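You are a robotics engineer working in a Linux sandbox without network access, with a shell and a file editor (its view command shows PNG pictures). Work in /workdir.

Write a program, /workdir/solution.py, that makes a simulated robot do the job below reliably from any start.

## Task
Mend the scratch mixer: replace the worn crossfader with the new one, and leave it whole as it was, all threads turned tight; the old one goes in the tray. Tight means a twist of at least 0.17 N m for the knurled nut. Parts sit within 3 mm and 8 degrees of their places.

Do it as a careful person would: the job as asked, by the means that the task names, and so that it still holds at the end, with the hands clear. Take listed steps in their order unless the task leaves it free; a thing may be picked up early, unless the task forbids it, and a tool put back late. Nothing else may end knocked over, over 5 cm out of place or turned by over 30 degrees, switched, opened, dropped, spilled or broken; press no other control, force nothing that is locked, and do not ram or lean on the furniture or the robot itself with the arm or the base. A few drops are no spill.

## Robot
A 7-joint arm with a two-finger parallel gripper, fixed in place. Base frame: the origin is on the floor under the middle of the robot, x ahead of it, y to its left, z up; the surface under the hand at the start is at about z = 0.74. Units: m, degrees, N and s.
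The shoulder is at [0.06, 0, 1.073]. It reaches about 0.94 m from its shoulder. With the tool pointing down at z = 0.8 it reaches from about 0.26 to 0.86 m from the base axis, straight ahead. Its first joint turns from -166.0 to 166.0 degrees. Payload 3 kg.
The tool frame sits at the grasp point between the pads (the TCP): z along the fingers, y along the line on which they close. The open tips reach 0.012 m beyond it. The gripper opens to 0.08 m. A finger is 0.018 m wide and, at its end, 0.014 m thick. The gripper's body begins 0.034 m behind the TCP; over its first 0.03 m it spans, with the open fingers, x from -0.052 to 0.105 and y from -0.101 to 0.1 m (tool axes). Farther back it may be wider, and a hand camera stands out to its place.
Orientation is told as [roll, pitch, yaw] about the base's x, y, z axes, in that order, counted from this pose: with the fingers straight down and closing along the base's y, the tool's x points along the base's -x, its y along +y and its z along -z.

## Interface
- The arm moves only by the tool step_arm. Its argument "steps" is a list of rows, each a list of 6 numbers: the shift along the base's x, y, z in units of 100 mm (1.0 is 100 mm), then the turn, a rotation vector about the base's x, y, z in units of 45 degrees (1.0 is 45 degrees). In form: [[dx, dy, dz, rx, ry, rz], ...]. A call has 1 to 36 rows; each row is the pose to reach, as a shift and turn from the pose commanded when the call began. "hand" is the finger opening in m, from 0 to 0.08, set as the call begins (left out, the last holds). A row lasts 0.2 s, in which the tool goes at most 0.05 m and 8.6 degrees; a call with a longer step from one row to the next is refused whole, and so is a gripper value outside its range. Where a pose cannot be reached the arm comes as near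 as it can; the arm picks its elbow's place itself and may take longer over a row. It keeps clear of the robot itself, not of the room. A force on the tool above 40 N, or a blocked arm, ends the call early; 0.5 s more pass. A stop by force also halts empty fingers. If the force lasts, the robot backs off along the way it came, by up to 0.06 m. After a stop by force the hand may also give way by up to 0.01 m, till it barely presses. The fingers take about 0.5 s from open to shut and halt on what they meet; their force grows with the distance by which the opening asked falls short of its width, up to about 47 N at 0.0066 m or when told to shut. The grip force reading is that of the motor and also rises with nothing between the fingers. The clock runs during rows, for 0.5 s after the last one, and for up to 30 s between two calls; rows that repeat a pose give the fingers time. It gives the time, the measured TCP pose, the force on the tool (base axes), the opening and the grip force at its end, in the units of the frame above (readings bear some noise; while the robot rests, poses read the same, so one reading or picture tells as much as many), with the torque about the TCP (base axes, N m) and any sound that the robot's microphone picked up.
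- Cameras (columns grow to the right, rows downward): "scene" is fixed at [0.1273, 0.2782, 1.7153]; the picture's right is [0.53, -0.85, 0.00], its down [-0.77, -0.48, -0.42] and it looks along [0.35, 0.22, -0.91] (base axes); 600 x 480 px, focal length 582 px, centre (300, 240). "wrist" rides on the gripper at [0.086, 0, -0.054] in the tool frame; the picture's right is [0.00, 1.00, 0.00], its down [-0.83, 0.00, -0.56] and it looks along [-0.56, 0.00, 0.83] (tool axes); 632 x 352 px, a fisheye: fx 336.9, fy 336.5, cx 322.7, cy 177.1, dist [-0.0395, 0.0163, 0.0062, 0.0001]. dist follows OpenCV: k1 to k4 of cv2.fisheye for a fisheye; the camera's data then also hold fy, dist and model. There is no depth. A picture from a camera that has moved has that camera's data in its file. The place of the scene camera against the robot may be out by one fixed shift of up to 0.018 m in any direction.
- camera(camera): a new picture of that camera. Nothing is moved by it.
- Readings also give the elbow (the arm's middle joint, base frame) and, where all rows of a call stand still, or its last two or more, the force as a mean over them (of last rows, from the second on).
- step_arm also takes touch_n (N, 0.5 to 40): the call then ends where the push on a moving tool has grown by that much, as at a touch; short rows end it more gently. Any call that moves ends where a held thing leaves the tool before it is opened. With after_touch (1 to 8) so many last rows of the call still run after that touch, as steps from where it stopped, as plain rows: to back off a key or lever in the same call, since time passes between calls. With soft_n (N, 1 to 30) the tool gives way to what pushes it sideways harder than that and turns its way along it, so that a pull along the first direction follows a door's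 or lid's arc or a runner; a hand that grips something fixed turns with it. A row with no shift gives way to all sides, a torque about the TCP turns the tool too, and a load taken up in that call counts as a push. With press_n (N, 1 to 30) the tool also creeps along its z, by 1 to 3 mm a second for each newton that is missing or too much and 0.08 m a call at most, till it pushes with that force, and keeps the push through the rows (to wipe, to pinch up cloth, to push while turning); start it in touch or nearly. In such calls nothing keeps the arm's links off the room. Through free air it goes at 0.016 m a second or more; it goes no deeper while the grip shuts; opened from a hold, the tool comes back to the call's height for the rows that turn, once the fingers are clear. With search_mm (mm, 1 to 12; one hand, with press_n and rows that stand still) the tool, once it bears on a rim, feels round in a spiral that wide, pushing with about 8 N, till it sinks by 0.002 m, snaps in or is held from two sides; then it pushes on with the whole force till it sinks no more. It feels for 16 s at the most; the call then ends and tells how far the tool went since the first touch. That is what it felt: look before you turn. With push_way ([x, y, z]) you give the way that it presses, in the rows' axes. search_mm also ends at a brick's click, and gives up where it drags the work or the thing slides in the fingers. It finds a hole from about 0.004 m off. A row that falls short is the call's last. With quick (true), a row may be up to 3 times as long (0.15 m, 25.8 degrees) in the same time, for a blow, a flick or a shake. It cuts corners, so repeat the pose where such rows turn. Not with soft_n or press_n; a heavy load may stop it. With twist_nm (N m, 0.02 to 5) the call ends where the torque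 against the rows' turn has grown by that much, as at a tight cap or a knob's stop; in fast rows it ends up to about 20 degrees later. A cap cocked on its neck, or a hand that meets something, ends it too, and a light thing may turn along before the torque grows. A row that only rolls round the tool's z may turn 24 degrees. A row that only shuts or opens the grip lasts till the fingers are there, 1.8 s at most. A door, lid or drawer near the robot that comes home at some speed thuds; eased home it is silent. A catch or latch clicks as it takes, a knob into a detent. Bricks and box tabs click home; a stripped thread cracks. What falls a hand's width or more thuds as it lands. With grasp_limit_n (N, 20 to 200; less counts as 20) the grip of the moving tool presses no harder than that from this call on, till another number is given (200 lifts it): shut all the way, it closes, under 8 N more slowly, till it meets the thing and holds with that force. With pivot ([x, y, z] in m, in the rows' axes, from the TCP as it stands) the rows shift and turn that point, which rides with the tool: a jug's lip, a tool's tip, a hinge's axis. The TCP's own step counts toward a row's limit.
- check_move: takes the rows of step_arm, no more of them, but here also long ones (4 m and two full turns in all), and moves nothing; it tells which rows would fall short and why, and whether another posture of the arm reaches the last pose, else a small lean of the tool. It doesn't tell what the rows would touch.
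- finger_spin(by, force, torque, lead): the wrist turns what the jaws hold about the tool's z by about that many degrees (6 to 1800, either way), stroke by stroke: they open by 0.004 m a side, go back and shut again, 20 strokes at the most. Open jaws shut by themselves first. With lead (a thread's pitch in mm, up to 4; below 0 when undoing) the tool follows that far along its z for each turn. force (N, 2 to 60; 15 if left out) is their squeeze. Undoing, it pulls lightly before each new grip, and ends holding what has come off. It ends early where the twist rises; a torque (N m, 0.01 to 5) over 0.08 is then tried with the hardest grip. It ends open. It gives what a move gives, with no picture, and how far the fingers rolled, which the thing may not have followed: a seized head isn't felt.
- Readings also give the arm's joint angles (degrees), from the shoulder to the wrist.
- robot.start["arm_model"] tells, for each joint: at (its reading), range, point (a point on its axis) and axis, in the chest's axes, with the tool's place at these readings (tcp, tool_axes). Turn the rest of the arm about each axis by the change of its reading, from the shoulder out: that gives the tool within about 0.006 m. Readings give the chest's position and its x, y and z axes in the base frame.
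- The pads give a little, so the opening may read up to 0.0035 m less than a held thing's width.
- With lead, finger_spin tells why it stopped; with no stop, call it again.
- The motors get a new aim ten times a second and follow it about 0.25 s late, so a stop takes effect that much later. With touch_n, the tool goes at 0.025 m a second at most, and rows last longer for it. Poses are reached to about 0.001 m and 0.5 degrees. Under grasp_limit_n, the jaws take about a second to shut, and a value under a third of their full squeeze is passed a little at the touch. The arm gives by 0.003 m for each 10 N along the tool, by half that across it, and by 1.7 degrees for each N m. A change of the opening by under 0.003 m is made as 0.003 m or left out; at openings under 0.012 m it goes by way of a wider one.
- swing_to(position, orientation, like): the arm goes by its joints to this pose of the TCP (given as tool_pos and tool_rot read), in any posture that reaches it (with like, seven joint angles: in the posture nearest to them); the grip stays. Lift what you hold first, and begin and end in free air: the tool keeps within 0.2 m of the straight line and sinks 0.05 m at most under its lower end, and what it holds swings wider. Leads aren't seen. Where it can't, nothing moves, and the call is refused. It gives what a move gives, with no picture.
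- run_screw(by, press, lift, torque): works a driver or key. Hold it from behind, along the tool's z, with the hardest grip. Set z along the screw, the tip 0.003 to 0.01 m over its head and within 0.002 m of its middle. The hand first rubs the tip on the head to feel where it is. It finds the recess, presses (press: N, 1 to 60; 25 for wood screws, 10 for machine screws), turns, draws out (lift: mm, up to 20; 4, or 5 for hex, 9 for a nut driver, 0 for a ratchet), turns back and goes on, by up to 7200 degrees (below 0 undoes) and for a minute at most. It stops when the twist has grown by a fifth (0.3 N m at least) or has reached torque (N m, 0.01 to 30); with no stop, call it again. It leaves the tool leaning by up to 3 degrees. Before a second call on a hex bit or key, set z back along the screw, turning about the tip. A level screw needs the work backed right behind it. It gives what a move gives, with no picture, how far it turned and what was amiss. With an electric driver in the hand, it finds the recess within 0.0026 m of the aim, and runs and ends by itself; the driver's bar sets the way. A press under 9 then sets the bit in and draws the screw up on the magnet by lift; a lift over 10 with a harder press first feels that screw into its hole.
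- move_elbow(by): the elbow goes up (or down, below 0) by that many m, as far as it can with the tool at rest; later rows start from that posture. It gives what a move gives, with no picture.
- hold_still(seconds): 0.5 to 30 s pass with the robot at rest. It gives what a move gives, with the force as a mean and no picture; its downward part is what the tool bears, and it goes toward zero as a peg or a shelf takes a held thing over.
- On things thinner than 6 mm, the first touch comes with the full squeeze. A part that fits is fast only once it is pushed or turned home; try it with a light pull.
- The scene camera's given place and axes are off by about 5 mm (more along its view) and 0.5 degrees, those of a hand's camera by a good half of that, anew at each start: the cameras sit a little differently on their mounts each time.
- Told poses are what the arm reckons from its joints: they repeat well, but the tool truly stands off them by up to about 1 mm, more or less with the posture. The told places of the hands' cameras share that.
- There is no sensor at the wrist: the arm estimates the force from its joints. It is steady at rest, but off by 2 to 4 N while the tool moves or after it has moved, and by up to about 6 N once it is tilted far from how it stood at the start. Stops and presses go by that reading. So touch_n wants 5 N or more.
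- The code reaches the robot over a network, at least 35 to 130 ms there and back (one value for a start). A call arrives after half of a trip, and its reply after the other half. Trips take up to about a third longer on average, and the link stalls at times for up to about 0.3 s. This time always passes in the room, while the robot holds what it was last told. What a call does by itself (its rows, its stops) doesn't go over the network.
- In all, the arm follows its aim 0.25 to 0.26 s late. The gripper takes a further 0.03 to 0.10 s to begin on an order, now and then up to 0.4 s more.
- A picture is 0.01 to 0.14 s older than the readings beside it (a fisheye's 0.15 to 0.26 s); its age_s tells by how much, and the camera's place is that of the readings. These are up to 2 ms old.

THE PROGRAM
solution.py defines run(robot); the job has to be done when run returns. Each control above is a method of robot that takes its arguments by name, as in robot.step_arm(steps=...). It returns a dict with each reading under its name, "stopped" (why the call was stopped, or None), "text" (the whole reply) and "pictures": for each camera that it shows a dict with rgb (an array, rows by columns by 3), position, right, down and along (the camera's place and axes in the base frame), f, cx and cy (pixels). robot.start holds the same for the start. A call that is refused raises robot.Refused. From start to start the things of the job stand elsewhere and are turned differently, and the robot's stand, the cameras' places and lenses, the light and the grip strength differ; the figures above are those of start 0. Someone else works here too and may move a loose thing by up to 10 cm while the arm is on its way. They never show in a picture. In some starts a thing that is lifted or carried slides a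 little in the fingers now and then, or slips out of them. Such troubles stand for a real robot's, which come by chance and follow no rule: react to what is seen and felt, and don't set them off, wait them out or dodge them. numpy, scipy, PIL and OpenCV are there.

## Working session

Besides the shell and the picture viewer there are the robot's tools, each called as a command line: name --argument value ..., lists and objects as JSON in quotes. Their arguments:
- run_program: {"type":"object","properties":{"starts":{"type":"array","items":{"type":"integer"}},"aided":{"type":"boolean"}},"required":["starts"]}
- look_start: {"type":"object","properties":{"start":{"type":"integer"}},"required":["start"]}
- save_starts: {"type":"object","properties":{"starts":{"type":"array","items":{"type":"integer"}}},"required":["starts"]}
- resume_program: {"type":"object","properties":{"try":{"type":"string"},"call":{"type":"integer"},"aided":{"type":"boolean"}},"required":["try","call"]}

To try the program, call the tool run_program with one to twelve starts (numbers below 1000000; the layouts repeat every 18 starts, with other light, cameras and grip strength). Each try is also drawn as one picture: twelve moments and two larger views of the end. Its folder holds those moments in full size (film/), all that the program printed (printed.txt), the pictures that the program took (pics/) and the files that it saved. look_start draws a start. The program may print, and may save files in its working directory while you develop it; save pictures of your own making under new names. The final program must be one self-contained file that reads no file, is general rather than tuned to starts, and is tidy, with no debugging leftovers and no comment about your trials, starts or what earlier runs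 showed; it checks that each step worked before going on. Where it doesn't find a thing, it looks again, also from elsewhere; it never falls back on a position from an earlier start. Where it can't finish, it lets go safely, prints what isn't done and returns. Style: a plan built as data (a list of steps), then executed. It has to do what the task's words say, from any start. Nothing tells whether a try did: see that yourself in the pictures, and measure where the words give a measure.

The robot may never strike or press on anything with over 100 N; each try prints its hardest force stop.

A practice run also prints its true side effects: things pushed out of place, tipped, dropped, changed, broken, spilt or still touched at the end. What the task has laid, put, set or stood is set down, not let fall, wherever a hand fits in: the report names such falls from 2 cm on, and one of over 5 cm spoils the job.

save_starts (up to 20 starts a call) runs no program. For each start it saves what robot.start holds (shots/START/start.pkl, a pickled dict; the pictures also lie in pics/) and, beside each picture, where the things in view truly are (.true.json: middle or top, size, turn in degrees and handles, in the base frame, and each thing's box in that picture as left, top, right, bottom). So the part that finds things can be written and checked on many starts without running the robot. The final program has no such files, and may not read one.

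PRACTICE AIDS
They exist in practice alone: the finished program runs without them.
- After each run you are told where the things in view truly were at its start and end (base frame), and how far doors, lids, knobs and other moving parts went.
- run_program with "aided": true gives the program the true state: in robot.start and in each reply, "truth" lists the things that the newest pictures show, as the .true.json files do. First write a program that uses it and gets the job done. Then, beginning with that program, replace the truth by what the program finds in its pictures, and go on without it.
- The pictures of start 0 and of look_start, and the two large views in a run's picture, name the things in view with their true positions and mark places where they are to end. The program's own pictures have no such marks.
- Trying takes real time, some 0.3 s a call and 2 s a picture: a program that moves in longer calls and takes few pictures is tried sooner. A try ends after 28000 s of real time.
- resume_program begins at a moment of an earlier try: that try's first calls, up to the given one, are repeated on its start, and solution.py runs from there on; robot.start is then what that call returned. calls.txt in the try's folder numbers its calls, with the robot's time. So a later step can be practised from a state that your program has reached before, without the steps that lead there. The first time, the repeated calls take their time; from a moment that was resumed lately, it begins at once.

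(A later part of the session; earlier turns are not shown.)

```bash
mkdir -p /workdir/dev; cd /workdir; cat > dev/lib.py <<'EOF'
import numpy as np, cv2, pickle
from scipy.spatial.transform import Rotation as Rot
R0 = np.diag([-1.0, 1.0, -1.0])
def rot_of(rpy): return Rot.from_euler('xyz', rpy, degrees=True).as_matrix() @ R0
def rpy_of(R): return Rot.from_matrix(R @ R0).as_euler('xyz', degrees=True)
def down(yaw): return rot_of([0, 0, yaw])
def rz(a): return Rot.from_euler('z', a, degrees=True).as_matrix()
def about(ax, a):
    ax = np.asarray(ax, float); return Rot.from_rotvec(ax / np.linalg.norm(ax) * np.radians(a)).as_matrix()
def wrap(a, m=360.): return (a + m / 2) % m - m / 2
def V(*a): return np.array(a, float)
class Arm:
    def __init__(s, robot):
        s.r = robot; s.n = 0; s.truth = {}; s.take(robot.start); s.cp = s.p.copy(); s.cR = s.R.copy()
    def take(s, d):
        s.d = d
        if 'tool_pos' in d:
            s.p = np.array(d['tool_pos']); s.R = rot_of(d['tool_rot']); s.gap = d['finger_gap']; s.F = np.array(d['contact_force'])
        if d.get('truth'):
            tr = d['truth']; tr = tr['things'] if isinstance(tr, dict) else tr
            s.tl = tr
            for t in tr: s.truth[t['name']] = t
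        return d
    def sync(s): s.cp = s.p.copy(); s.cR = s.R.copy()
    def show(s, tag=''):
        print('##', tag, ' | '.join(l for l in s.d['text'].split('\n') if not l.startswith(('chest', 'elbow'))))
    def go(s, p=None, R=None, step=0.04, turn=8.0, hold=0, **kw):
        p = s.cp if p is None else np.array(p, float); R = s.cR if R is None else R
        while True:
            dp = p - s.cp; rv = Rot.from_matrix(R @ s.cR.T).as_rotvec(degrees=True)
            n = max(1, int(np.ceil(max(np.linalg.norm(dp) / step, np.linalg.norm(rv) / turn))))
            m = min(n, 36 - hold)
            rows = [list(dp * 10 * k / n) + list(rv / 45 * k / n) for k in range(1, m + 1)]
            if m == n: rows += [rows[-1]] * hold
            d = s.take(s.r.step_arm(steps=[[float(x) for x in r] for r in rows], **kw))
            if d['stopped']:
                s.sync(); return d
            s.cp = s.cp + dp * m / n; s.cR = Rot.from_rotvec(rv * m / n, degrees=True).as_matrix() @ s.cR
            if m == n: return d
    def pic(s, cam='wrist', tag=None):
        d = s.r.camera(camera=cam); s.take(d); pc = d['pictures'][cam]
        if tag:
            pickle.dump(dict(pic=pc, p=s.p, R=s.R, gap=s.gap, truth=d.get('truth')), open(f'{tag}.pkl', 'wb'))
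        return pc
CAM = V(0.086, 0, -0.054); ALONG = V(-0.56, 0, 0.83) / np.hypot(.56, .83)
def view_pose(target, R, dist):
    return np.array(target) - R @ (CAM + ALONG * dist)
EOF
cat > dev/e1.py <<'EOF'
def run(robot):
    a = Arm(robot)
    print(type(robot.start['truth']))
    T = dict(a.truth)
    c = V(*T['fader cover']['centre']); yaw = T['fader cover']['yaw'] + 90
    a.go(V(c[0], c[1], 1.0), down(yaw)); a.show(); print(a.d.keys(), a.d['pictures'].keys())
    a.go(V(c[0], c[1], 0.92), down(yaw)); a.pic(tag='m1')
    a.go(V(c[0], c[1], 0.87), down(yaw)); a.pic(tag='m2')
    a.go(V(c[0], c[1], 0.85), down(yaw)); a.pic(tag='m3')
    a.go(V(c[0], c[1], 0.87), down(yaw+90)); a.pic(tag='m4'); a.show()
    a.go(V(c[0], c[1], 1.0), down(yaw))
    # card
    for k,(tx,ty) in enumerate([(0.84,0.55),(0.84,0.42),(0.84,0.3)]):
        R = rot_of([0,-20,0]); a.go(view_pose(V(tx,ty,0.88),R,0.24),R); a.show(); a.pic(tag=f'c{k}')
    n = V(*T['new crossfader']['centre']); ny = T['new crossfader']['yaw']
    a.go(V(n[0], n[1], 0.98), down(0))
    for k,y in enumerate([ny-90, ny, ny+90]):
        a.go(V(n[0], n[1], 0.85), down(y)); a.go(V(n[0], n[1], 0.80), down(y)); a.show(); a.pic(tag=f'n{k}'); a.go(V(n[0], n[1], 0.85), down(y))
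    h = V(*T['spare part holder']['centre'])
    a.go(V(h[0], h[1], 0.88), down(0)); a.go(V(h[0], h[1], 0.81), down(0)); a.pic(tag='h')
    a.go(V(h[0], h[1], 0.95), down(0))
EOF
cat dev/lib.py dev/e1.py > solution.py
```

```text
(no output)
```

run_program --starts '[0]' --aided true

```text
start 0: the program ran to its end; ended at 38 s after 33 calls; force stops 0; side effects: none; picture: runs/002_start0/film.png
truly, at the start (base frame, m): scratch mixer middle [0.443, 0.406, 0.781], turned -101.0 degrees; fader cover middle [0.369, 0.42, 0.804], turned -101.0 degrees; fader cap middle [0.369, 0.42, 0.824], turned -101.0 degrees; new crossfader middle [0.658, 0.228, 0.751], turned 13.0 degrees; knurled nut middle [0.378, 0.47, 0.82], turned -101.0 degrees; knurled nut middle [0.359, 0.37, 0.82], turned -101.0 degrees; worn crossfader middle [0.369, 0.42, 0.805], turned -101.0 degrees; scrap tray top [0.471, 0.618, 0.744], turned -100.0 degrees; speaker driver middle [0.435, -0.01, 0.748], turned -90.0 degrees; grille cap middle [0.53, -0.01, 0.75], turned -90.0 degrees; spare part holder middle [0.485, 0.21, 0.747], turned -90.0 degrees; felt ring middle [0.435, -0.09, 0.749], turned -90.0 degrees; scratch mixer channel two gain knob middle [0.512, 0.328, 0.803], turned to 0.0 degrees (shut -140.0, open 140.0); scratch mixer channel two fader middle [0.465, 0.361, 0.801], slid to 0.036 (shut 0.0, open 0.045); ear pad middle [0.625, -0.015, 0.749], turned -90.0 degrees; ear cup middle [0.555, -0.141, 0.753], turned -90.0 degrees
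truly, at the end (base frame, m): scratch mixer middle [0.443, 0.406, 0.781], turned -101.0 degrees; fader cover middle [0.369, 0.42, 0.804], turned -101.0 degrees; fader cap middle [0.369, 0.42, 0.824], turned -101.0 degrees; new crossfader middle [0.658, 0.228, 0.751], turned 13.0 degrees; knurled nut middle [0.378, 0.47, 0.82], turned -101.0 degrees; knurled nut middle [0.359, 0.37, 0.82], turned -101.0 degrees; worn crossfader middle [0.369, 0.42, 0.805], turned -101.0 degrees; scrap tray top [0.471, 0.618, 0.744], turned -100.0 degrees; scratch mixer channel two gain knob middle [0.512, 0.328, 0.803], turned to 0.0 degrees (shut -140.0, open 140.0); spare part holder middle [0.485, 0.21, 0.747], turned -90.0 degrees; scratch mixer channel two fader middle [0.465, 0.361, 0.801], slid to 0.036 (shut 0.0, open 0.045); scratch mixer channel one fader middle [0.48, 0.44, 0.801], slid to 0.036 (shut 0.0, open 0.045); speaker driver middle [0.435, -0.01, 0.748], turned -90.0 degrees; grille cap middle [0.53, -0.01, 0.75], turned -90.0 degrees; scratch mixer channel one gain knob middle [0.536, 0.454, 0.803], turned to 0.0 degrees (shut -140.0, open 140.0); ear pad middle [0.625, -0.015, 0.749], turned -90.0 degrees
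truly, parts that move: scratch mixer channel two gain knob turns from -140 (shut) to 140 (open) degrees: 0 at the start, 0 to 0 on the way, 0 at the end; scratch mixer channel two fader slides from 0 (shut) to 45 (open) mm: 36 at the start, 36 to 36 on the way, 36 at the end; scratch mixer channel one fader slides from 0 (shut) to 45 (open) mm: 36 at the start, 36 to 36 on the way, 36 at the end; scratch mixer channel one gain knob turns from -140 (shut) to 140 (open) degrees: 0 at the start, 0 to 0 on the way, 0 at the end
] | tool_rot: [0.0, -0.2, -10.9] | contact_force: [0.7, 1.3, -0.9] | moment: [-0.05, -0.04, 0.01] | finger_gap: 0.0801 | grip_force: 0.1 | joint angles: [23.2, 0.5, 30.5, 129.1, -0.5, 50.4, 65.0] | joints allow a turn about the tool's z of: [50.0, -270.0]
dict_keys(['stopped', 'text', 'time_s', 'tool_pos', 'tool_rot', 'contact_force', 'moment', 'finger_gap', 'grip_force', 'joint angles', 'elbow', "joints allow a turn about the tool's z of", 'chest position', 'chest axes', 'truth', 'pictures']) dict_keys([])
##  taken
##  time_s: 14.3 | tool_pos: [0.7118, 0.5383, 0.9998] | tool_rot: [0.1, -18.3, -0.9] | contact_force: [-0.1, 0.5, -1.3] | moment: [0.04, -0.17, 0.07] | finger_gap: 0.0801 | grip_force: 0.0 | joint angles: [36.7, 69.2, 22.1, 24.4, -34.1, 75.6, 48.5] | out of reach, approached as far as the arm can: row 10 (row 10: the arm is stretched; short by 0.035 m and 2.0 degrees) | joints allow a turn about the tool's z of: [70.0, -260.0]
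##  time_s: 16.0 | tool_pos: [0.7116, 0.4087, 0.9993] | tool_rot: [0.3, -18.4, -0.8] | contact_force: [0.0, 2.9, -1.2] | moment: [-0.17, -0.04, -0.21] | finger_gap: 0.0801 | grip_force: 0.1 | joint angles: [16.0, 38.3, 23.7, 80.9, -31.8, 51.4, 51.4] | joints allow a turn about the tool's z of: [70.0, -270.0]
##  time_s: 17.2 | tool_pos: [0.7119, 0.289, 1.0001] | tool_rot: [0.4, -18.4, -0.8] | contact_force: [-0.4, 2.4, -0.5] | moment: [-0.16, 0.06, -0.38] | finger_gap: 0.0801 | grip_force: 0.1 | joint angles: [4.0, 27.0, 23.9, 99.2, -27.4, 41.8, 43.1] | joints allow a turn about the tool's z of: [80.0, -270.0]
##  time_s: 21.9 | tool_pos: [0.6255, 0.2166, 0.8004] | tool_rot: [-0.2, 1.7, -77.9] | contact_force: [0.0, -0.3, 1.6] | moment: [0.0, 0.06, -0.03] | finger_gap: 0.0801 | grip_force: 0.0 | joint angles: [6.8, 34.8, 13.7, 114.1, -11.2, 32.5, 105.5] | joints allow a turn about the tool's z of: [50.0, -340.0]
##  time_s: 26.8 | tool_pos: [0.6251, 0.2169, 0.8005] | tool_rot: [-0.4, 1.6, 12.0] | contact_force: [1.1, 1.7, -0.2] | moment: [-0.1, -0.02, -0.11] | finger_gap: 0.0801 | grip_force: 0.1 | joint angles: [-5.3, 38.2, 26.6, 111.8, -27.1, 37.9, 26.7] | joints allow a turn about the tool's z of: [140.0, -250.0]
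##  time_s: 31.6 | tool_pos: [0.6253, 0.2165, 0.7997] | tool_rot: [0.1, 1.7, 101.9] | contact_force: [0.1, 1.5, 0.0] | moment: [-0.07, 0.03, 0.04] | finger_gap: 0.0801 | grip_force: 0.1 | joint angles: [-17.8, 43.7, 40.1, 111.2, -44.7, 42.2, -52.1] | joints allow a turn about the tool's z of: [230.0, -170.0]
```

```bash
cd /workdir; ls -R runs/002_start0 | head -70; cat runs/002_start0/calls.txt | head -20; cat > dev/show.py <<'EOF'
import sys,pickle,cv2,numpy as np
def load(f):
    if f.endswith('.pkl'): return cv2.cvtColor(pickle.load(open(f,'rb'))['pic']['rgb'],cv2.COLOR_RGB2BGR)
    return cv2.imread(f)
out,sc,cols=sys.argv[1],float(sys.argv[2]),int(sys.argv[3])
ims=[]
for f in sys.argv[4:]:
    im=cv2.resize(load(f),None,fx=sc,fy=sc,interpolation=cv2.INTER_CUBIC)
    cv2.putText(im,f.split('/')[-1],(5,16),0,0.5,(0,255,255),1); ims.append(im)
h=max(i.shape[0] for i in ims);w=max(i.shape[1] for i in ims)
ims=[cv2.copyMakeBorder(i,0,h-i.shape[0],0,w-i.shape[1],0) for i in ims]
while len(ims)%cols: ims.append(ims[0]*0)
cv2.imwrite(out,np.vstack([np.hstack(ims[i:i+cols]) for i in range(0,len(ims),cols)]))
EOF
cd runs/002_start0; python3 ../../dev/show.py ../../pics/a.png 1.5 2 m1.pkl m2.pkl m3.pkl m4.pkl; python3 ../../dev/show.py ../../pics/b.png 1.5 2 c0.pkl c1.pkl c2.pkl h.pkl;  python3 ../../dev/show.py ../../pics/c.png 1.5 2 n0.pkl n1.pkl n2.pkl
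```

```text
runs/002_start0:
c0.pkl
c1.pkl
c2.pkl
calls.txt
film
film.png
h.pkl
m1.pkl
m2.pkl
m3.pkl
m4.pkl
n0.pkl
n1.pkl
n2.pkl
pics
printed.txt
solution.py

runs/002_start0/film:
00_0s.png
01_5s.png
02_5s.png
03_11s.png
04_17s.png
05_17s.png
06_23s.png
07_23s.png
08_31s.png
09_36s.png
10_36s.png
11_38s.png

runs/002_start0/pics:
000_scene.json
000_scene.png
000_wrist.json
000_wrist.png
003_wrist.json
003_wrist.png
005_wrist.json
005_wrist.png
008_wrist.json
008_wrist.png
010_wrist.json
010_wrist.png
014_wrist.json
014_wrist.png
016_wrist.json
016_wrist.png
019_wrist.json
019_wrist.png
023_wrist.json
023_wrist.png
028_wrist.json
028_wrist.png
033_wrist.json
033_wrist.png
038_wrist.json
038_wrist.png
1 2.5 s step_arm
2 3.5 s step_arm
3 3.5 s camera
4 4.5 s step_arm
5 4.5 s camera
6 5.3 s step_arm
7 5.3 s camera
8 8.3 s step_arm
9 8.3 s camera
10 11.3 s step_arm
11 14.3 s step_arm
12 14.3 s camera
13 16.0 s step_arm
14 16.0 s camera
15 17.2 s step_arm
16 17.2 s camera
17 18.4 s step_arm
18 20.9 s step_arm
19 21.9 s step_arm
20 21.9 s camera
```

View /workdir/pics/a.png

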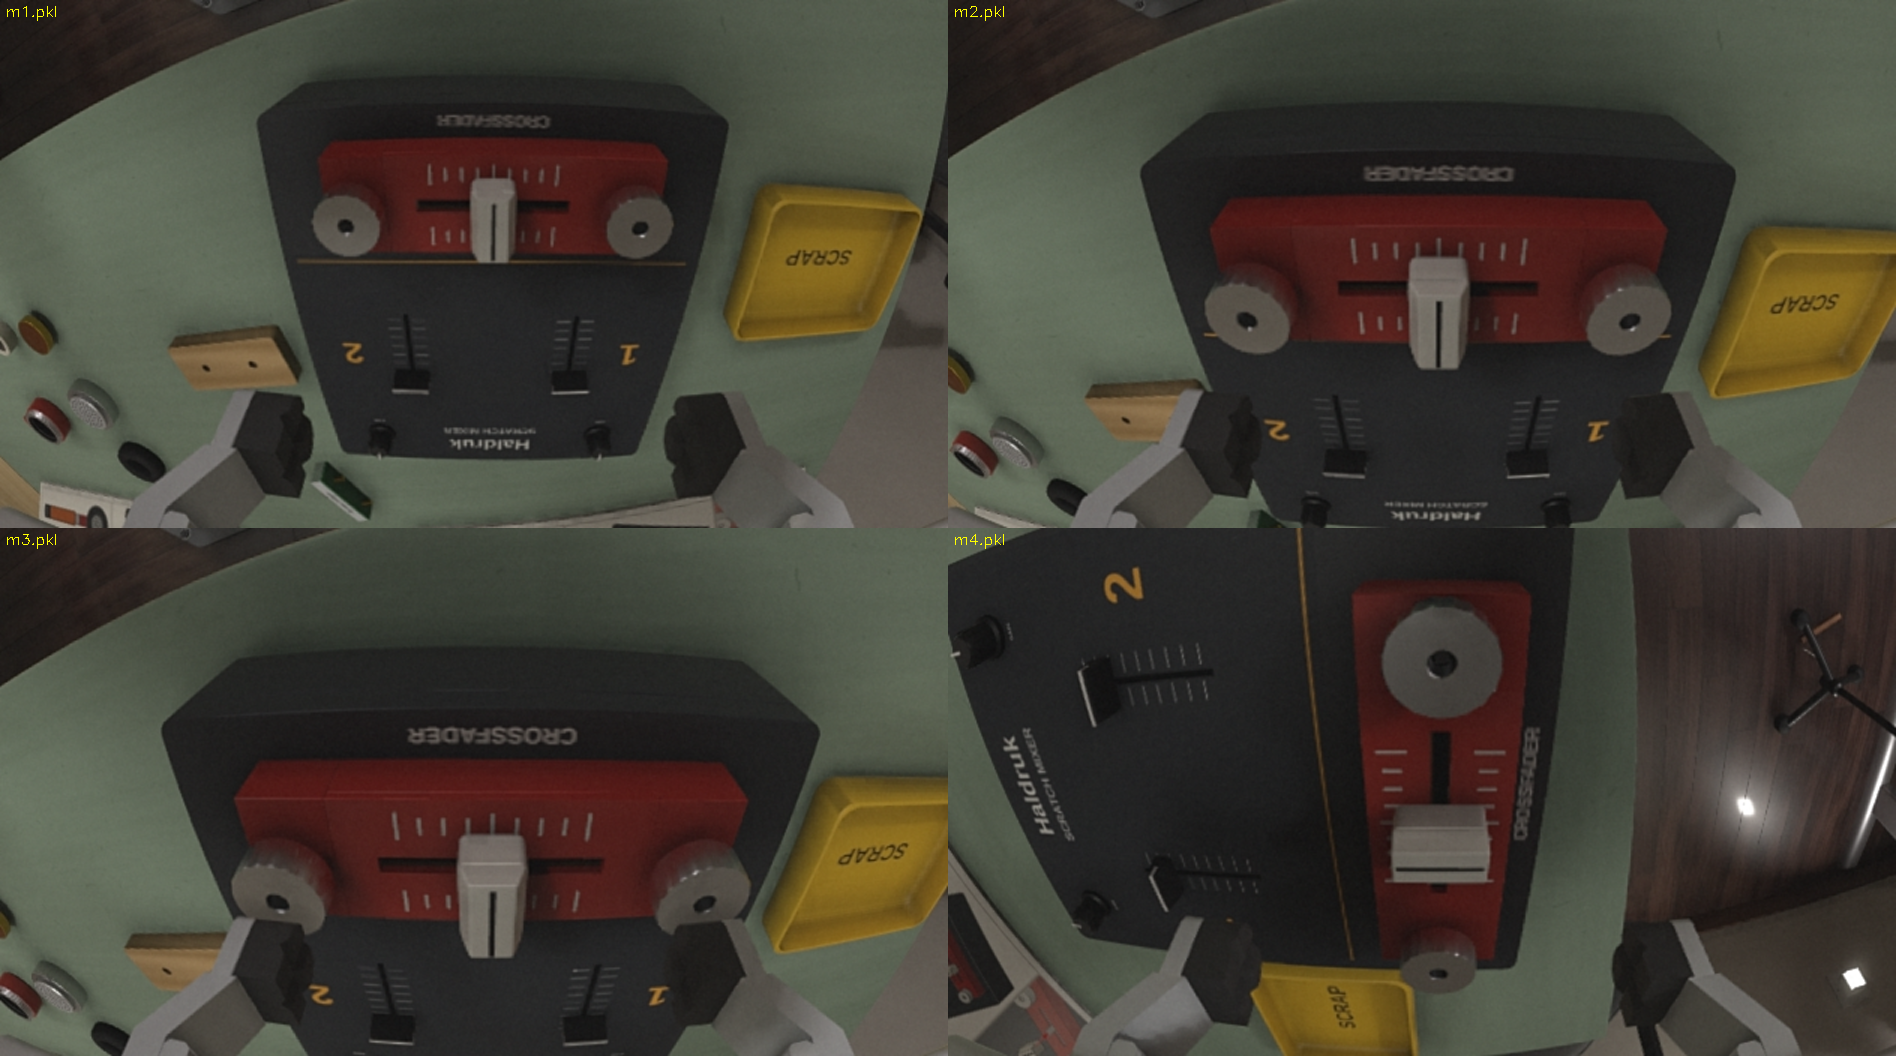

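View /workdir/pics/b.png

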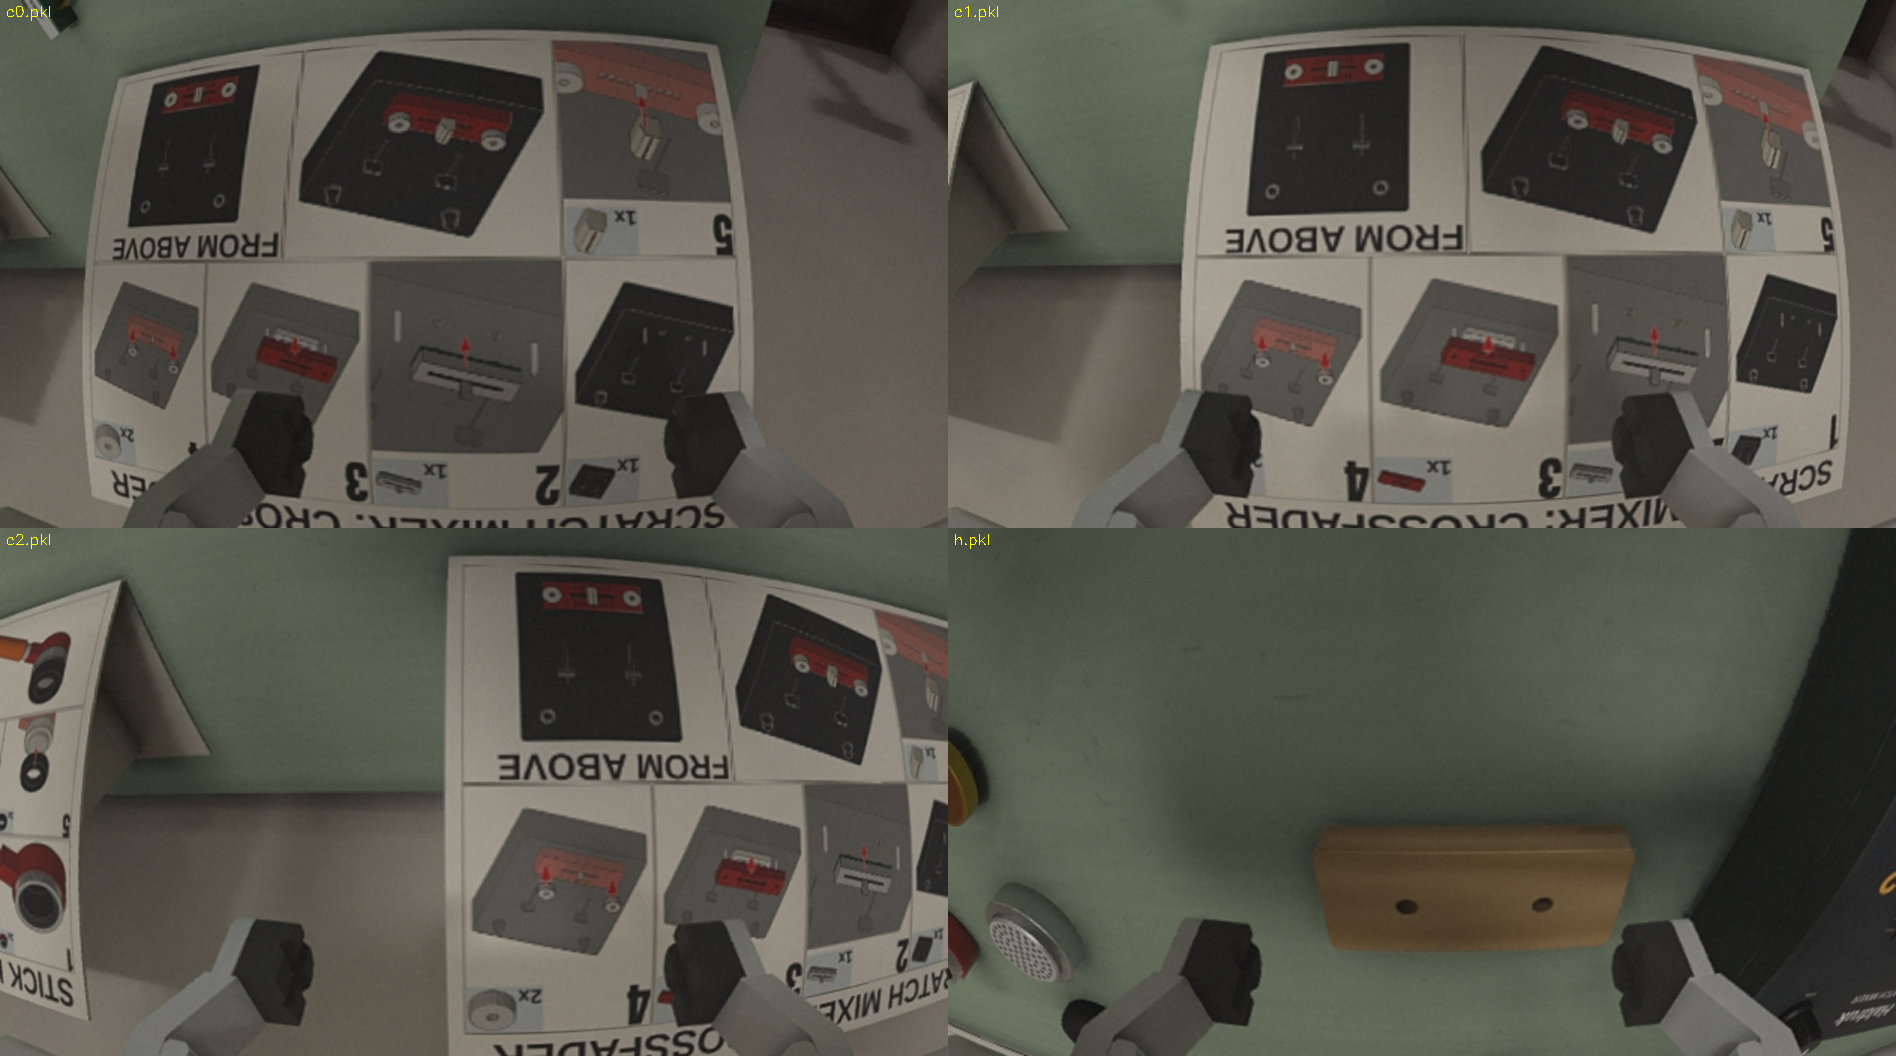

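View /workdir/pics/c.png

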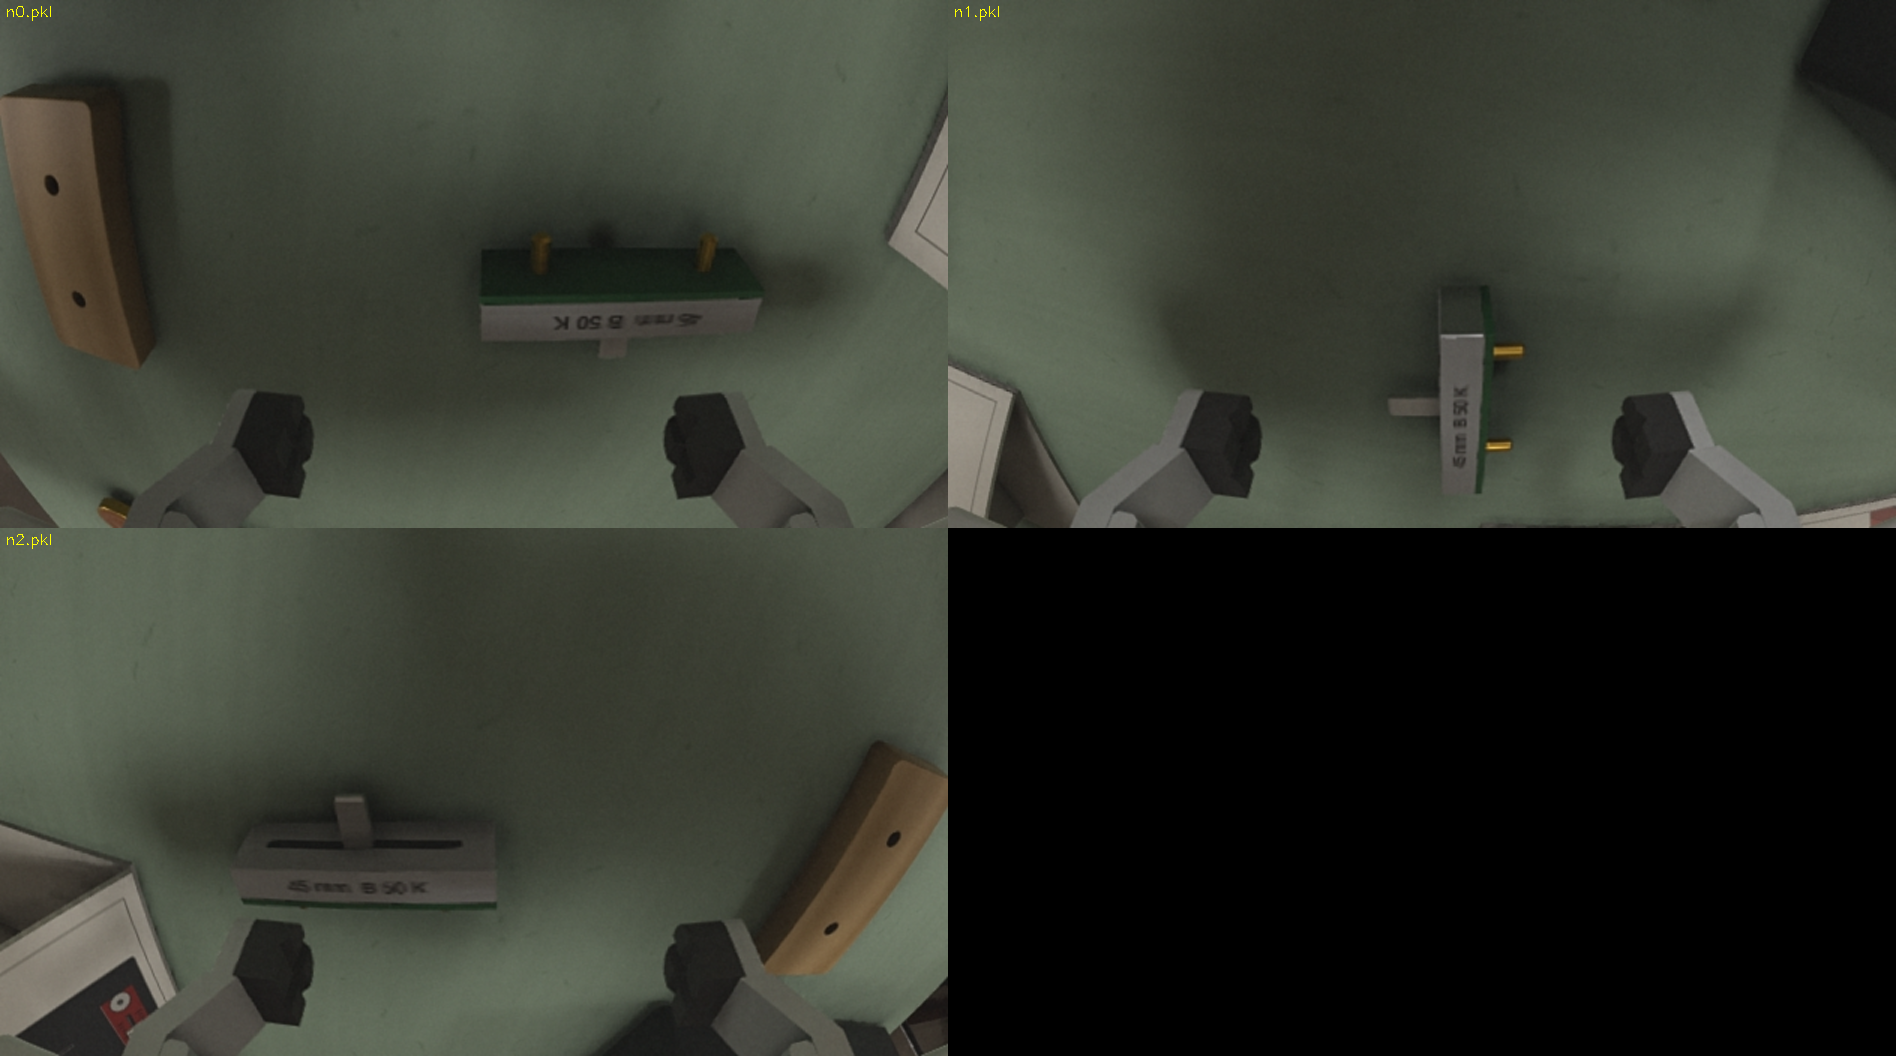

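```bash
cd /workdir; python3 - <<'EOF'
import re
s=open('dev/lib.py').read()
s=s.replace("if d['stopped']:\n","if d['stopped'] or 'out of reach' in d['text']:\n")
s=s.replace("print('##', tag, ' | '.join(l for l in s.d['text'].split('\\n') if not l.startswith(('chest', 'elbow'))))",
"print('##', tag, ' | '.join(l.replace('contact_','').replace('tool_','') for l in s.d['text'].split('\\n') if not l.startswith(('chest', 'elbow','joints allow'))), '| err', np.round((s.p-s.cp)*1000,1), 'STOP', s.d['stopped'])")
open('dev/lib.py','w').write(s)
EOF
cat > dev/e2.py <<'EOF'
def run(robot):
    a = Arm(robot)
    a.go(V(0.5,0.3,1.15), down(0)); a.show()
    a.go(V(0.4,0.45,1.35), rot_of([80,0,0])); a.show(); a.pic('scene','g0')
    a.go(V(0.5,0.3,1.15), down(0)); a.show()
    a.go(V(0.55,0.42,1.35), rot_of([0,-80,30])); a.show(); a.pic('scene','g1')
    a.go(V(0.5,0.3,1.15), down(0)); a.show()
    P=V(0.62,0.11,0.86)
    a.go(P, down(0))
    for th in [0,-25,-30,-35,-40,-45]:
        a.go(P, rot_of([0,th,0]),hold=2)
        a.go(P-V(0,0,0.125),touch_n=6,step=0.004); a.show(f'th {th}')
        a.go(a.cp+V(0,0,0.03))
    a.go(P+V(0,0,.05), down(0)); a.go(P+V(0,0,.05), down(180))
    for th in [-35,-45,-50,-55,-60,-65]:
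        a.go(P, about([0,1,0],th)@down(180),hold=2)
        a.go(P-V(0,0,0.125),touch_n=6,step=0.004); a.show(f'back th {th}')
        a.go(a.cp+V(0,0,0.03))
    a.go(P+V(0,0,.05), down(180))
EOF
cat dev/lib.py dev/e2.py > solution.py; head -c 600 runs/002_start0/printed.txt
```

```text
<class 'list'>
##  time_s: 2.5 | tool_pos: [0.369, 0.4205, 1.0005] | tool_rot: [0.0, -0.2, -10.9] | contact_force: [0.7, 1.3, -0.9] | moment: [-0.05, -0.04, 0.01] | finger_gap: 0.0801 | grip_force: 0.1 | joint angles: [23.2, 0.5, 30.5, 129.1, -0.5, 50.4, 65.0] | joints allow a turn about the tool's z of: [50.0, -270.0]
dict_keys(['stopped', 'text', 'time_s', 'tool_pos', 'tool_rot', 'contact_force', 'moment', 'finger_gap', 'grip_force', 'joint angles', 'elbow', "joints allow a turn about the tool's z of", 'chest position', 'chest axes', 'truth', 'pictures']) dict_keys([])
##  taken
##  time_s: 
```

run_program --starts '[1]' --aided true

```text
start 1: the program ran to its end; ended at 85 s after 47 calls; force stops 0; side effects: none; picture: runs/003_start1/film.png
truly, at the start (base frame, m): scratch mixer middle [0.652, 0.472, 0.781], turned -85.0 degrees; fader cover middle [0.576, 0.466, 0.804], turned -85.0 degrees; fader cap middle [0.576, 0.466, 0.824], turned -85.0 degrees; new crossfader middle [0.725, 0.285, 0.751], turned -24.0 degrees; knurled nut middle [0.572, 0.517, 0.82], turned -85.0 degrees; knurled nut middle [0.581, 0.415, 0.82], turned -85.0 degrees; worn crossfader middle [0.576, 0.466, 0.805], turned -85.0 degrees; scrap tray top [0.52, 0.67, 0.744], turned -83.0 degrees; scratch mixer channel two fader middle [0.685, 0.435, 0.801], slid to 0.036 (shut 0.0, open 0.045); scratch mixer channel one fader middle [0.678, 0.515, 0.801], slid to 0.036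 (shut 0.0, open 0.045); spare part holder middle [0.585, 0.26, 0.747], turned -90.0 degrees; tray middle [0.52, 0.67, 0.752], turned -83.0 degrees
truly, at the end (base frame, m): scratch mixer middle [0.652, 0.472, 0.781], turned -85.0 degrees; fader cover middle [0.576, 0.466, 0.804], turned -85.0 degrees; fader cap middle [0.576, 0.466, 0.824], turned -85.0 degrees; new crossfader middle [0.725, 0.285, 0.751], turned -24.0 degrees; knurled nut middle [0.572, 0.517, 0.82], turned -85.0 degrees; knurled nut middle [0.581, 0.415, 0.82], turned -85.0 degrees; worn crossfader middle [0.576, 0.466, 0.805], turned -85.0 degrees; scrap tray top [0.52, 0.67, 0.744], turned -83.0 degrees; grille cap middle [0.63, 0.041, 0.75], turned -90.0 degrees; speaker driver middle [0.535, 0.04, 0.748], turned -90.0 degrees; ear pad middle [0.725, 0.035, 0.749], turned -90.0 degrees; spare part holder middle [0.585, 0.26, 0.747], turned -90.0 degrees; felt ring middle [0.535, -0.04, 0.749], turned -90.0 degrees; ear cup middle [0.655, -0.091, 0.753], turned -90.0 degrees; scratch mixer channel two gain knob middle [0.739, 0.415, 0.803], turned to 0.0 degrees (shut -140.0, open 140.0); scratch mixer channel two fader middle [0.685, 0.435, 0.801], slid to 0.036 (shut 0.0, open 0.045)
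truly, parts that move: scratch mixer channel two fader slides from 0 (shut) to 45 (open) mm: 36 at the start, 36 to 36 on the way, 36 at the end; scratch mixer channel one fader slides from 0 (shut) to 45 (open) mm: 36 at the start, 36 to 36 on the way, 36 at the end; scratch mixer channel two gain knob turns from -140 (shut) to 140 (open) degrees: 0 at the start, 0 to 0 on the way, 0 at the end
0.07] | finger_gap: 0.0799 | grip_force: 0.0 | joint angles: [53.1, 51.2, -47.5, 132.3, -35.9, -32.8, -113.4] | stopped in row 23: the force on the tool changed by as much as was asked; the commanded pose now lies on the row's line, as far along as the tool got | err [0. 0. 0.] STOP stopped in row 23: the force on the tool changed by as much as was asked; the commanded pose now lies on the row's line, as far along as the tool got
## back th -45 time_s: 72.2 | pos: [0.6212, 0.1103, 0.8521] | rot: [0.0, 44.1, 179.9] | force: [-2.1, -1.6, 2.1] | moment: [0.01, -0.17, 0.11] | finger_gap: 0.0799 | grip_force: 0.0 | joint angles: [44.1, 33.4, -30.8, 142.1, 0.2, -33.1, -156.2] | out of reach, approached as far as the arm can: row 2 (row 2: joint 6 at its end (1 is at the shoulder); short by 0.003 m and 0.0 degrees) | err [0. 0. 0.] STOP None
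## back th -50 time_s: 74.7 | pos: [0.621, 0.1113, 0.8723] | rot: [0.4, 45.5, -179.7] | force: [-1.3, -2.1, 2.5] | moment: [0.2, -0.01, 0.03] | finger_gap: 0.0799 | grip_force: 0.1 | joint angles: [46.8, 30.9, -33.1, 143.4, 1.4, -32.7, -157.5] | out of reach, approached as far as the arm can: row 2 (row 2: joint 6 at its end (1 is at the shoulder); short by 0.005 m and 0.0 degrees) | err [0. 0. 0.] STOP None
## back th -55 time_s: 77.1 | pos: [0.6206, 0.1105, 0.8913] | rot: [0.1, 47.3, -180.0] | force: [-2.2, -1.8, 1.4] | moment: [0.07, -0.23, 0.2] | finger_gap: 0.0799 | grip_force: 0.1 | joint angles: [48.9, 28.7, -35.2, 144.6, 2.2, -33.3, -158.5] | out of reach, approached as far as the arm can: row 2 (row 2: joint 6 at its end (1 is at the shoulder); short by 0.005 m and 0.0 degrees) | err [0. 0. 0.] STOP None
## back th -60 time_s: 79.6 | pos: [0.6212, 0.1108, 0.9092] | rot: [0.2, 48.6, -179.9] | force: [-2.3, -2.6, 2.3] | moment: [0.15, -0.04, 0.13] | finger_gap: 0.0799 | grip_force: 0.0 | joint angles: [54.0, 27.5, -40.6, 145.4, 1.1, -32.8, -157.0] | out of reach, approached as far as the arm can: row 2 (row 2: joint 6 at its end (1 is at the shoulder); short by 0.005 m and 0.0 degrees) | err [0. 0. 0.] STOP None
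## back th -65 time_s: 82.1 | pos: [0.6213, 0.1119, 0.9278] | rot: [0.2, 50.4, 180.0] | force: [-1.3, -1.4, 3.0] | moment: [-0.03, -0.03, 0.19] | finger_gap: 0.0799 | grip_force: 0.0 | joint angles: [58.3, 26.2, -44.9, 146.3, 1.4, -33.0, -156.8] | out of reach, approached as far as the arm can: row 2 (row 2: joint 6 at its end (1 is at the shoulder); short by 0.005 m and 0.0 degrees) | err [0. 0. 0.] STOP None
```

```bash
cd /workdir/runs/003_start1; grep -v '^$' printed.txt | cut -c1-260| head -14;  python3 ../../dev/show.py ../../pics/a.png 1.5 2 g0.pkl g1.pkl
```

```text
##  time_s: 1.6 | pos: [0.4995, 0.2996, 1.1495] | rot: [0.1, 0.1, 0.1] | force: [-0.6, 0.9, 0.9] | moment: [-0.03, -0.17, 0.06] | finger_gap: 0.0799 | grip_force: 0.1 | joint angles: [44.0, -5.3, -9.4, 113.0, -0.8, 72.3, 34.8] | err [-0.5 -0.4 -0.5] STOP None
##  time_s: 4.3 | pos: [0.4007, 0.4489, 1.3497] | rot: [80.1, -0.2, -0.1] | force: [1.7, 1.7, 2.8] | moment: [-0.37, 0.03, -0.03] | finger_gap: 0.0799 | grip_force: 0.0 | joint angles: [66.1, -22.8, -17.0, 123.9, 82.7, 37.5, -7.0] | err [ 0.7 -1.1 -0.3] STOP N
##  time_s: 7.2 | pos: [0.5003, 0.2997, 1.1505] | rot: [0.2, -0.1, -0.2] | force: [-0.3, 0.9, 0.9] | moment: [-0.05, -0.11, 0.0] | finger_gap: 0.0799 | grip_force: 0.0 | joint angles: [43.1, -5.4, -8.6, 113.0, -0.7, 72.0, 35.0] | err [ 0.3 -0.3  0.5] STOP None
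##  time_s: 10.0 | pos: [0.55, 0.4199, 1.3503] | rot: [0.8, -80.0, 29.4] | force: [-0.2, -0.1, 3.5] | moment: [-0.28, 0.3, -0.03] | finger_gap: 0.0799 | grip_force: 0.1 | joint angles: [22.6, -7.2, 10.7, 107.8, -101.7, 2.9, 103.7] | err [ 0.  -0.1  0.3] STOP N
##  time_s: 12.9 | pos: [0.5004, 0.3003, 1.15] | rot: [-0.1, 0.0, -0.1] | force: [0.9, -0.3, 0.5] | moment: [0.07, -0.12, 0.1] | finger_gap: 0.0799 | grip_force: 0.1 | joint angles: [39.9, -5.1, -5.4, 112.7, -0.6, 72.4, 34.8] | err [0.4 0.3 0. ] STOP None
## th 0 time_s: 22.2 | pos: [0.6203, 0.1108, 0.7733] | rot: [-0.3, 0.0, -0.1] | force: [0.1, -0.9, 1.7] | moment: [-0.01, -0.13, -0.01] | finger_gap: 0.0799 | grip_force: 0.1 | joint angles: [23.8, 34.3, -11.5, 120.6, 14.0, 26.4, 1.7] | stopped in row 24: the 
## th -25 time_s: 30.1 | pos: [0.6206, 0.109, 0.7759] | rot: [0.0, -24.9, 0.0] | force: [-1.0, -2.1, 3.3] | moment: [0.07, -0.08, 0.07] | finger_gap: 0.0799 | grip_force: 0.1 | joint angles: [22.6, 35.0, -8.1, 133.6, 10.9, -12.4, 5.7] | stopped in row 23: the 
## th -30 time_s: 37.5 | pos: [0.6198, 0.1096, 0.7764] | rot: [0.2, -29.9, 0.1] | force: [-0.4, -1.6, 2.0] | moment: [0.03, -0.14, -0.02] | finger_gap: 0.0799 | grip_force: 0.1 | joint angles: [23.3, 36.6, -8.4, 135.0, 10.3, -20.3, 7.1] | stopped in row 23: th
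## th -35 time_s: 44.9 | pos: [0.6196, 0.1103, 0.7767] | rot: [0.3, -35.2, -0.2] | force: [-0.2, -2.5, 1.7] | moment: [0.07, -0.01, 0.1] | finger_gap: 0.0799 | grip_force: 0.1 | joint angles: [24.3, 38.9, -8.9, 135.8, 10.9, -28.3, 8.0] | stopped in row 24: the
## th -40 time_s: 51.3 | pos: [0.6205, 0.1106, 0.7943] | rot: [-0.3, -39.9, 0.3] | force: [-1.2, -2.0, 2.1] | moment: [0.05, 0.09, 0.21] | finger_gap: 0.0799 | grip_force: 0.0 | joint angles: [39.7, 41.1, -26.8, 137.7, -3.0, -33.0, 27.5] | out of reach, approa
## th -45 time_s: 54.2 | pos: [0.6206, 0.1106, 0.8568] | rot: [-0.4, -44.5, 0.1] | force: [-1.4, -2.0, 2.0] | moment: [0.1, -0.03, 0.18] | finger_gap: 0.0799 | grip_force: 0.0 | joint angles: [46.7, 33.5, -33.4, 142.5, -0.5, -33.0, 25.3] | out of reach, approa
## back th -35 time_s: 69.3 | pos: [0.6196, 0.1101, 0.7762] | rot: [0.0, 35.3, 179.9] | force: [-0.5, -1.7, 2.9] | moment: [0.09, -0.05, 0.07] | finger_gap: 0.0799 | grip_force: 0.0 | joint angles: [53.1, 51.2, -47.5, 132.3, -35.9, -32.8, -113.4] | stopped in 
## back th -45 time_s: 72.2 | pos: [0.6212, 0.1103, 0.8521] | rot: [0.0, 44.1, 179.9] | force: [-2.1, -1.6, 2.1] | moment: [0.01, -0.17, 0.11] | finger_gap: 0.0799 | grip_force: 0.0 | joint angles: [44.1, 33.4, -30.8, 142.1, 0.2, -33.1, -156.2] | out of reach,
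## back th -50 time_s: 74.7 | pos: [0.621, 0.1113, 0.8723] | rot: [0.4, 45.5, -179.7] | force: [-1.3, -2.1, 2.5] | moment: [0.2, -0.01, 0.03] | finger_gap: 0.0799 | grip_force: 0.1 | joint angles: [46.8, 30.9, -33.1, 143.4, 1.4, -32.7, -157.5] | out of reach, 
```

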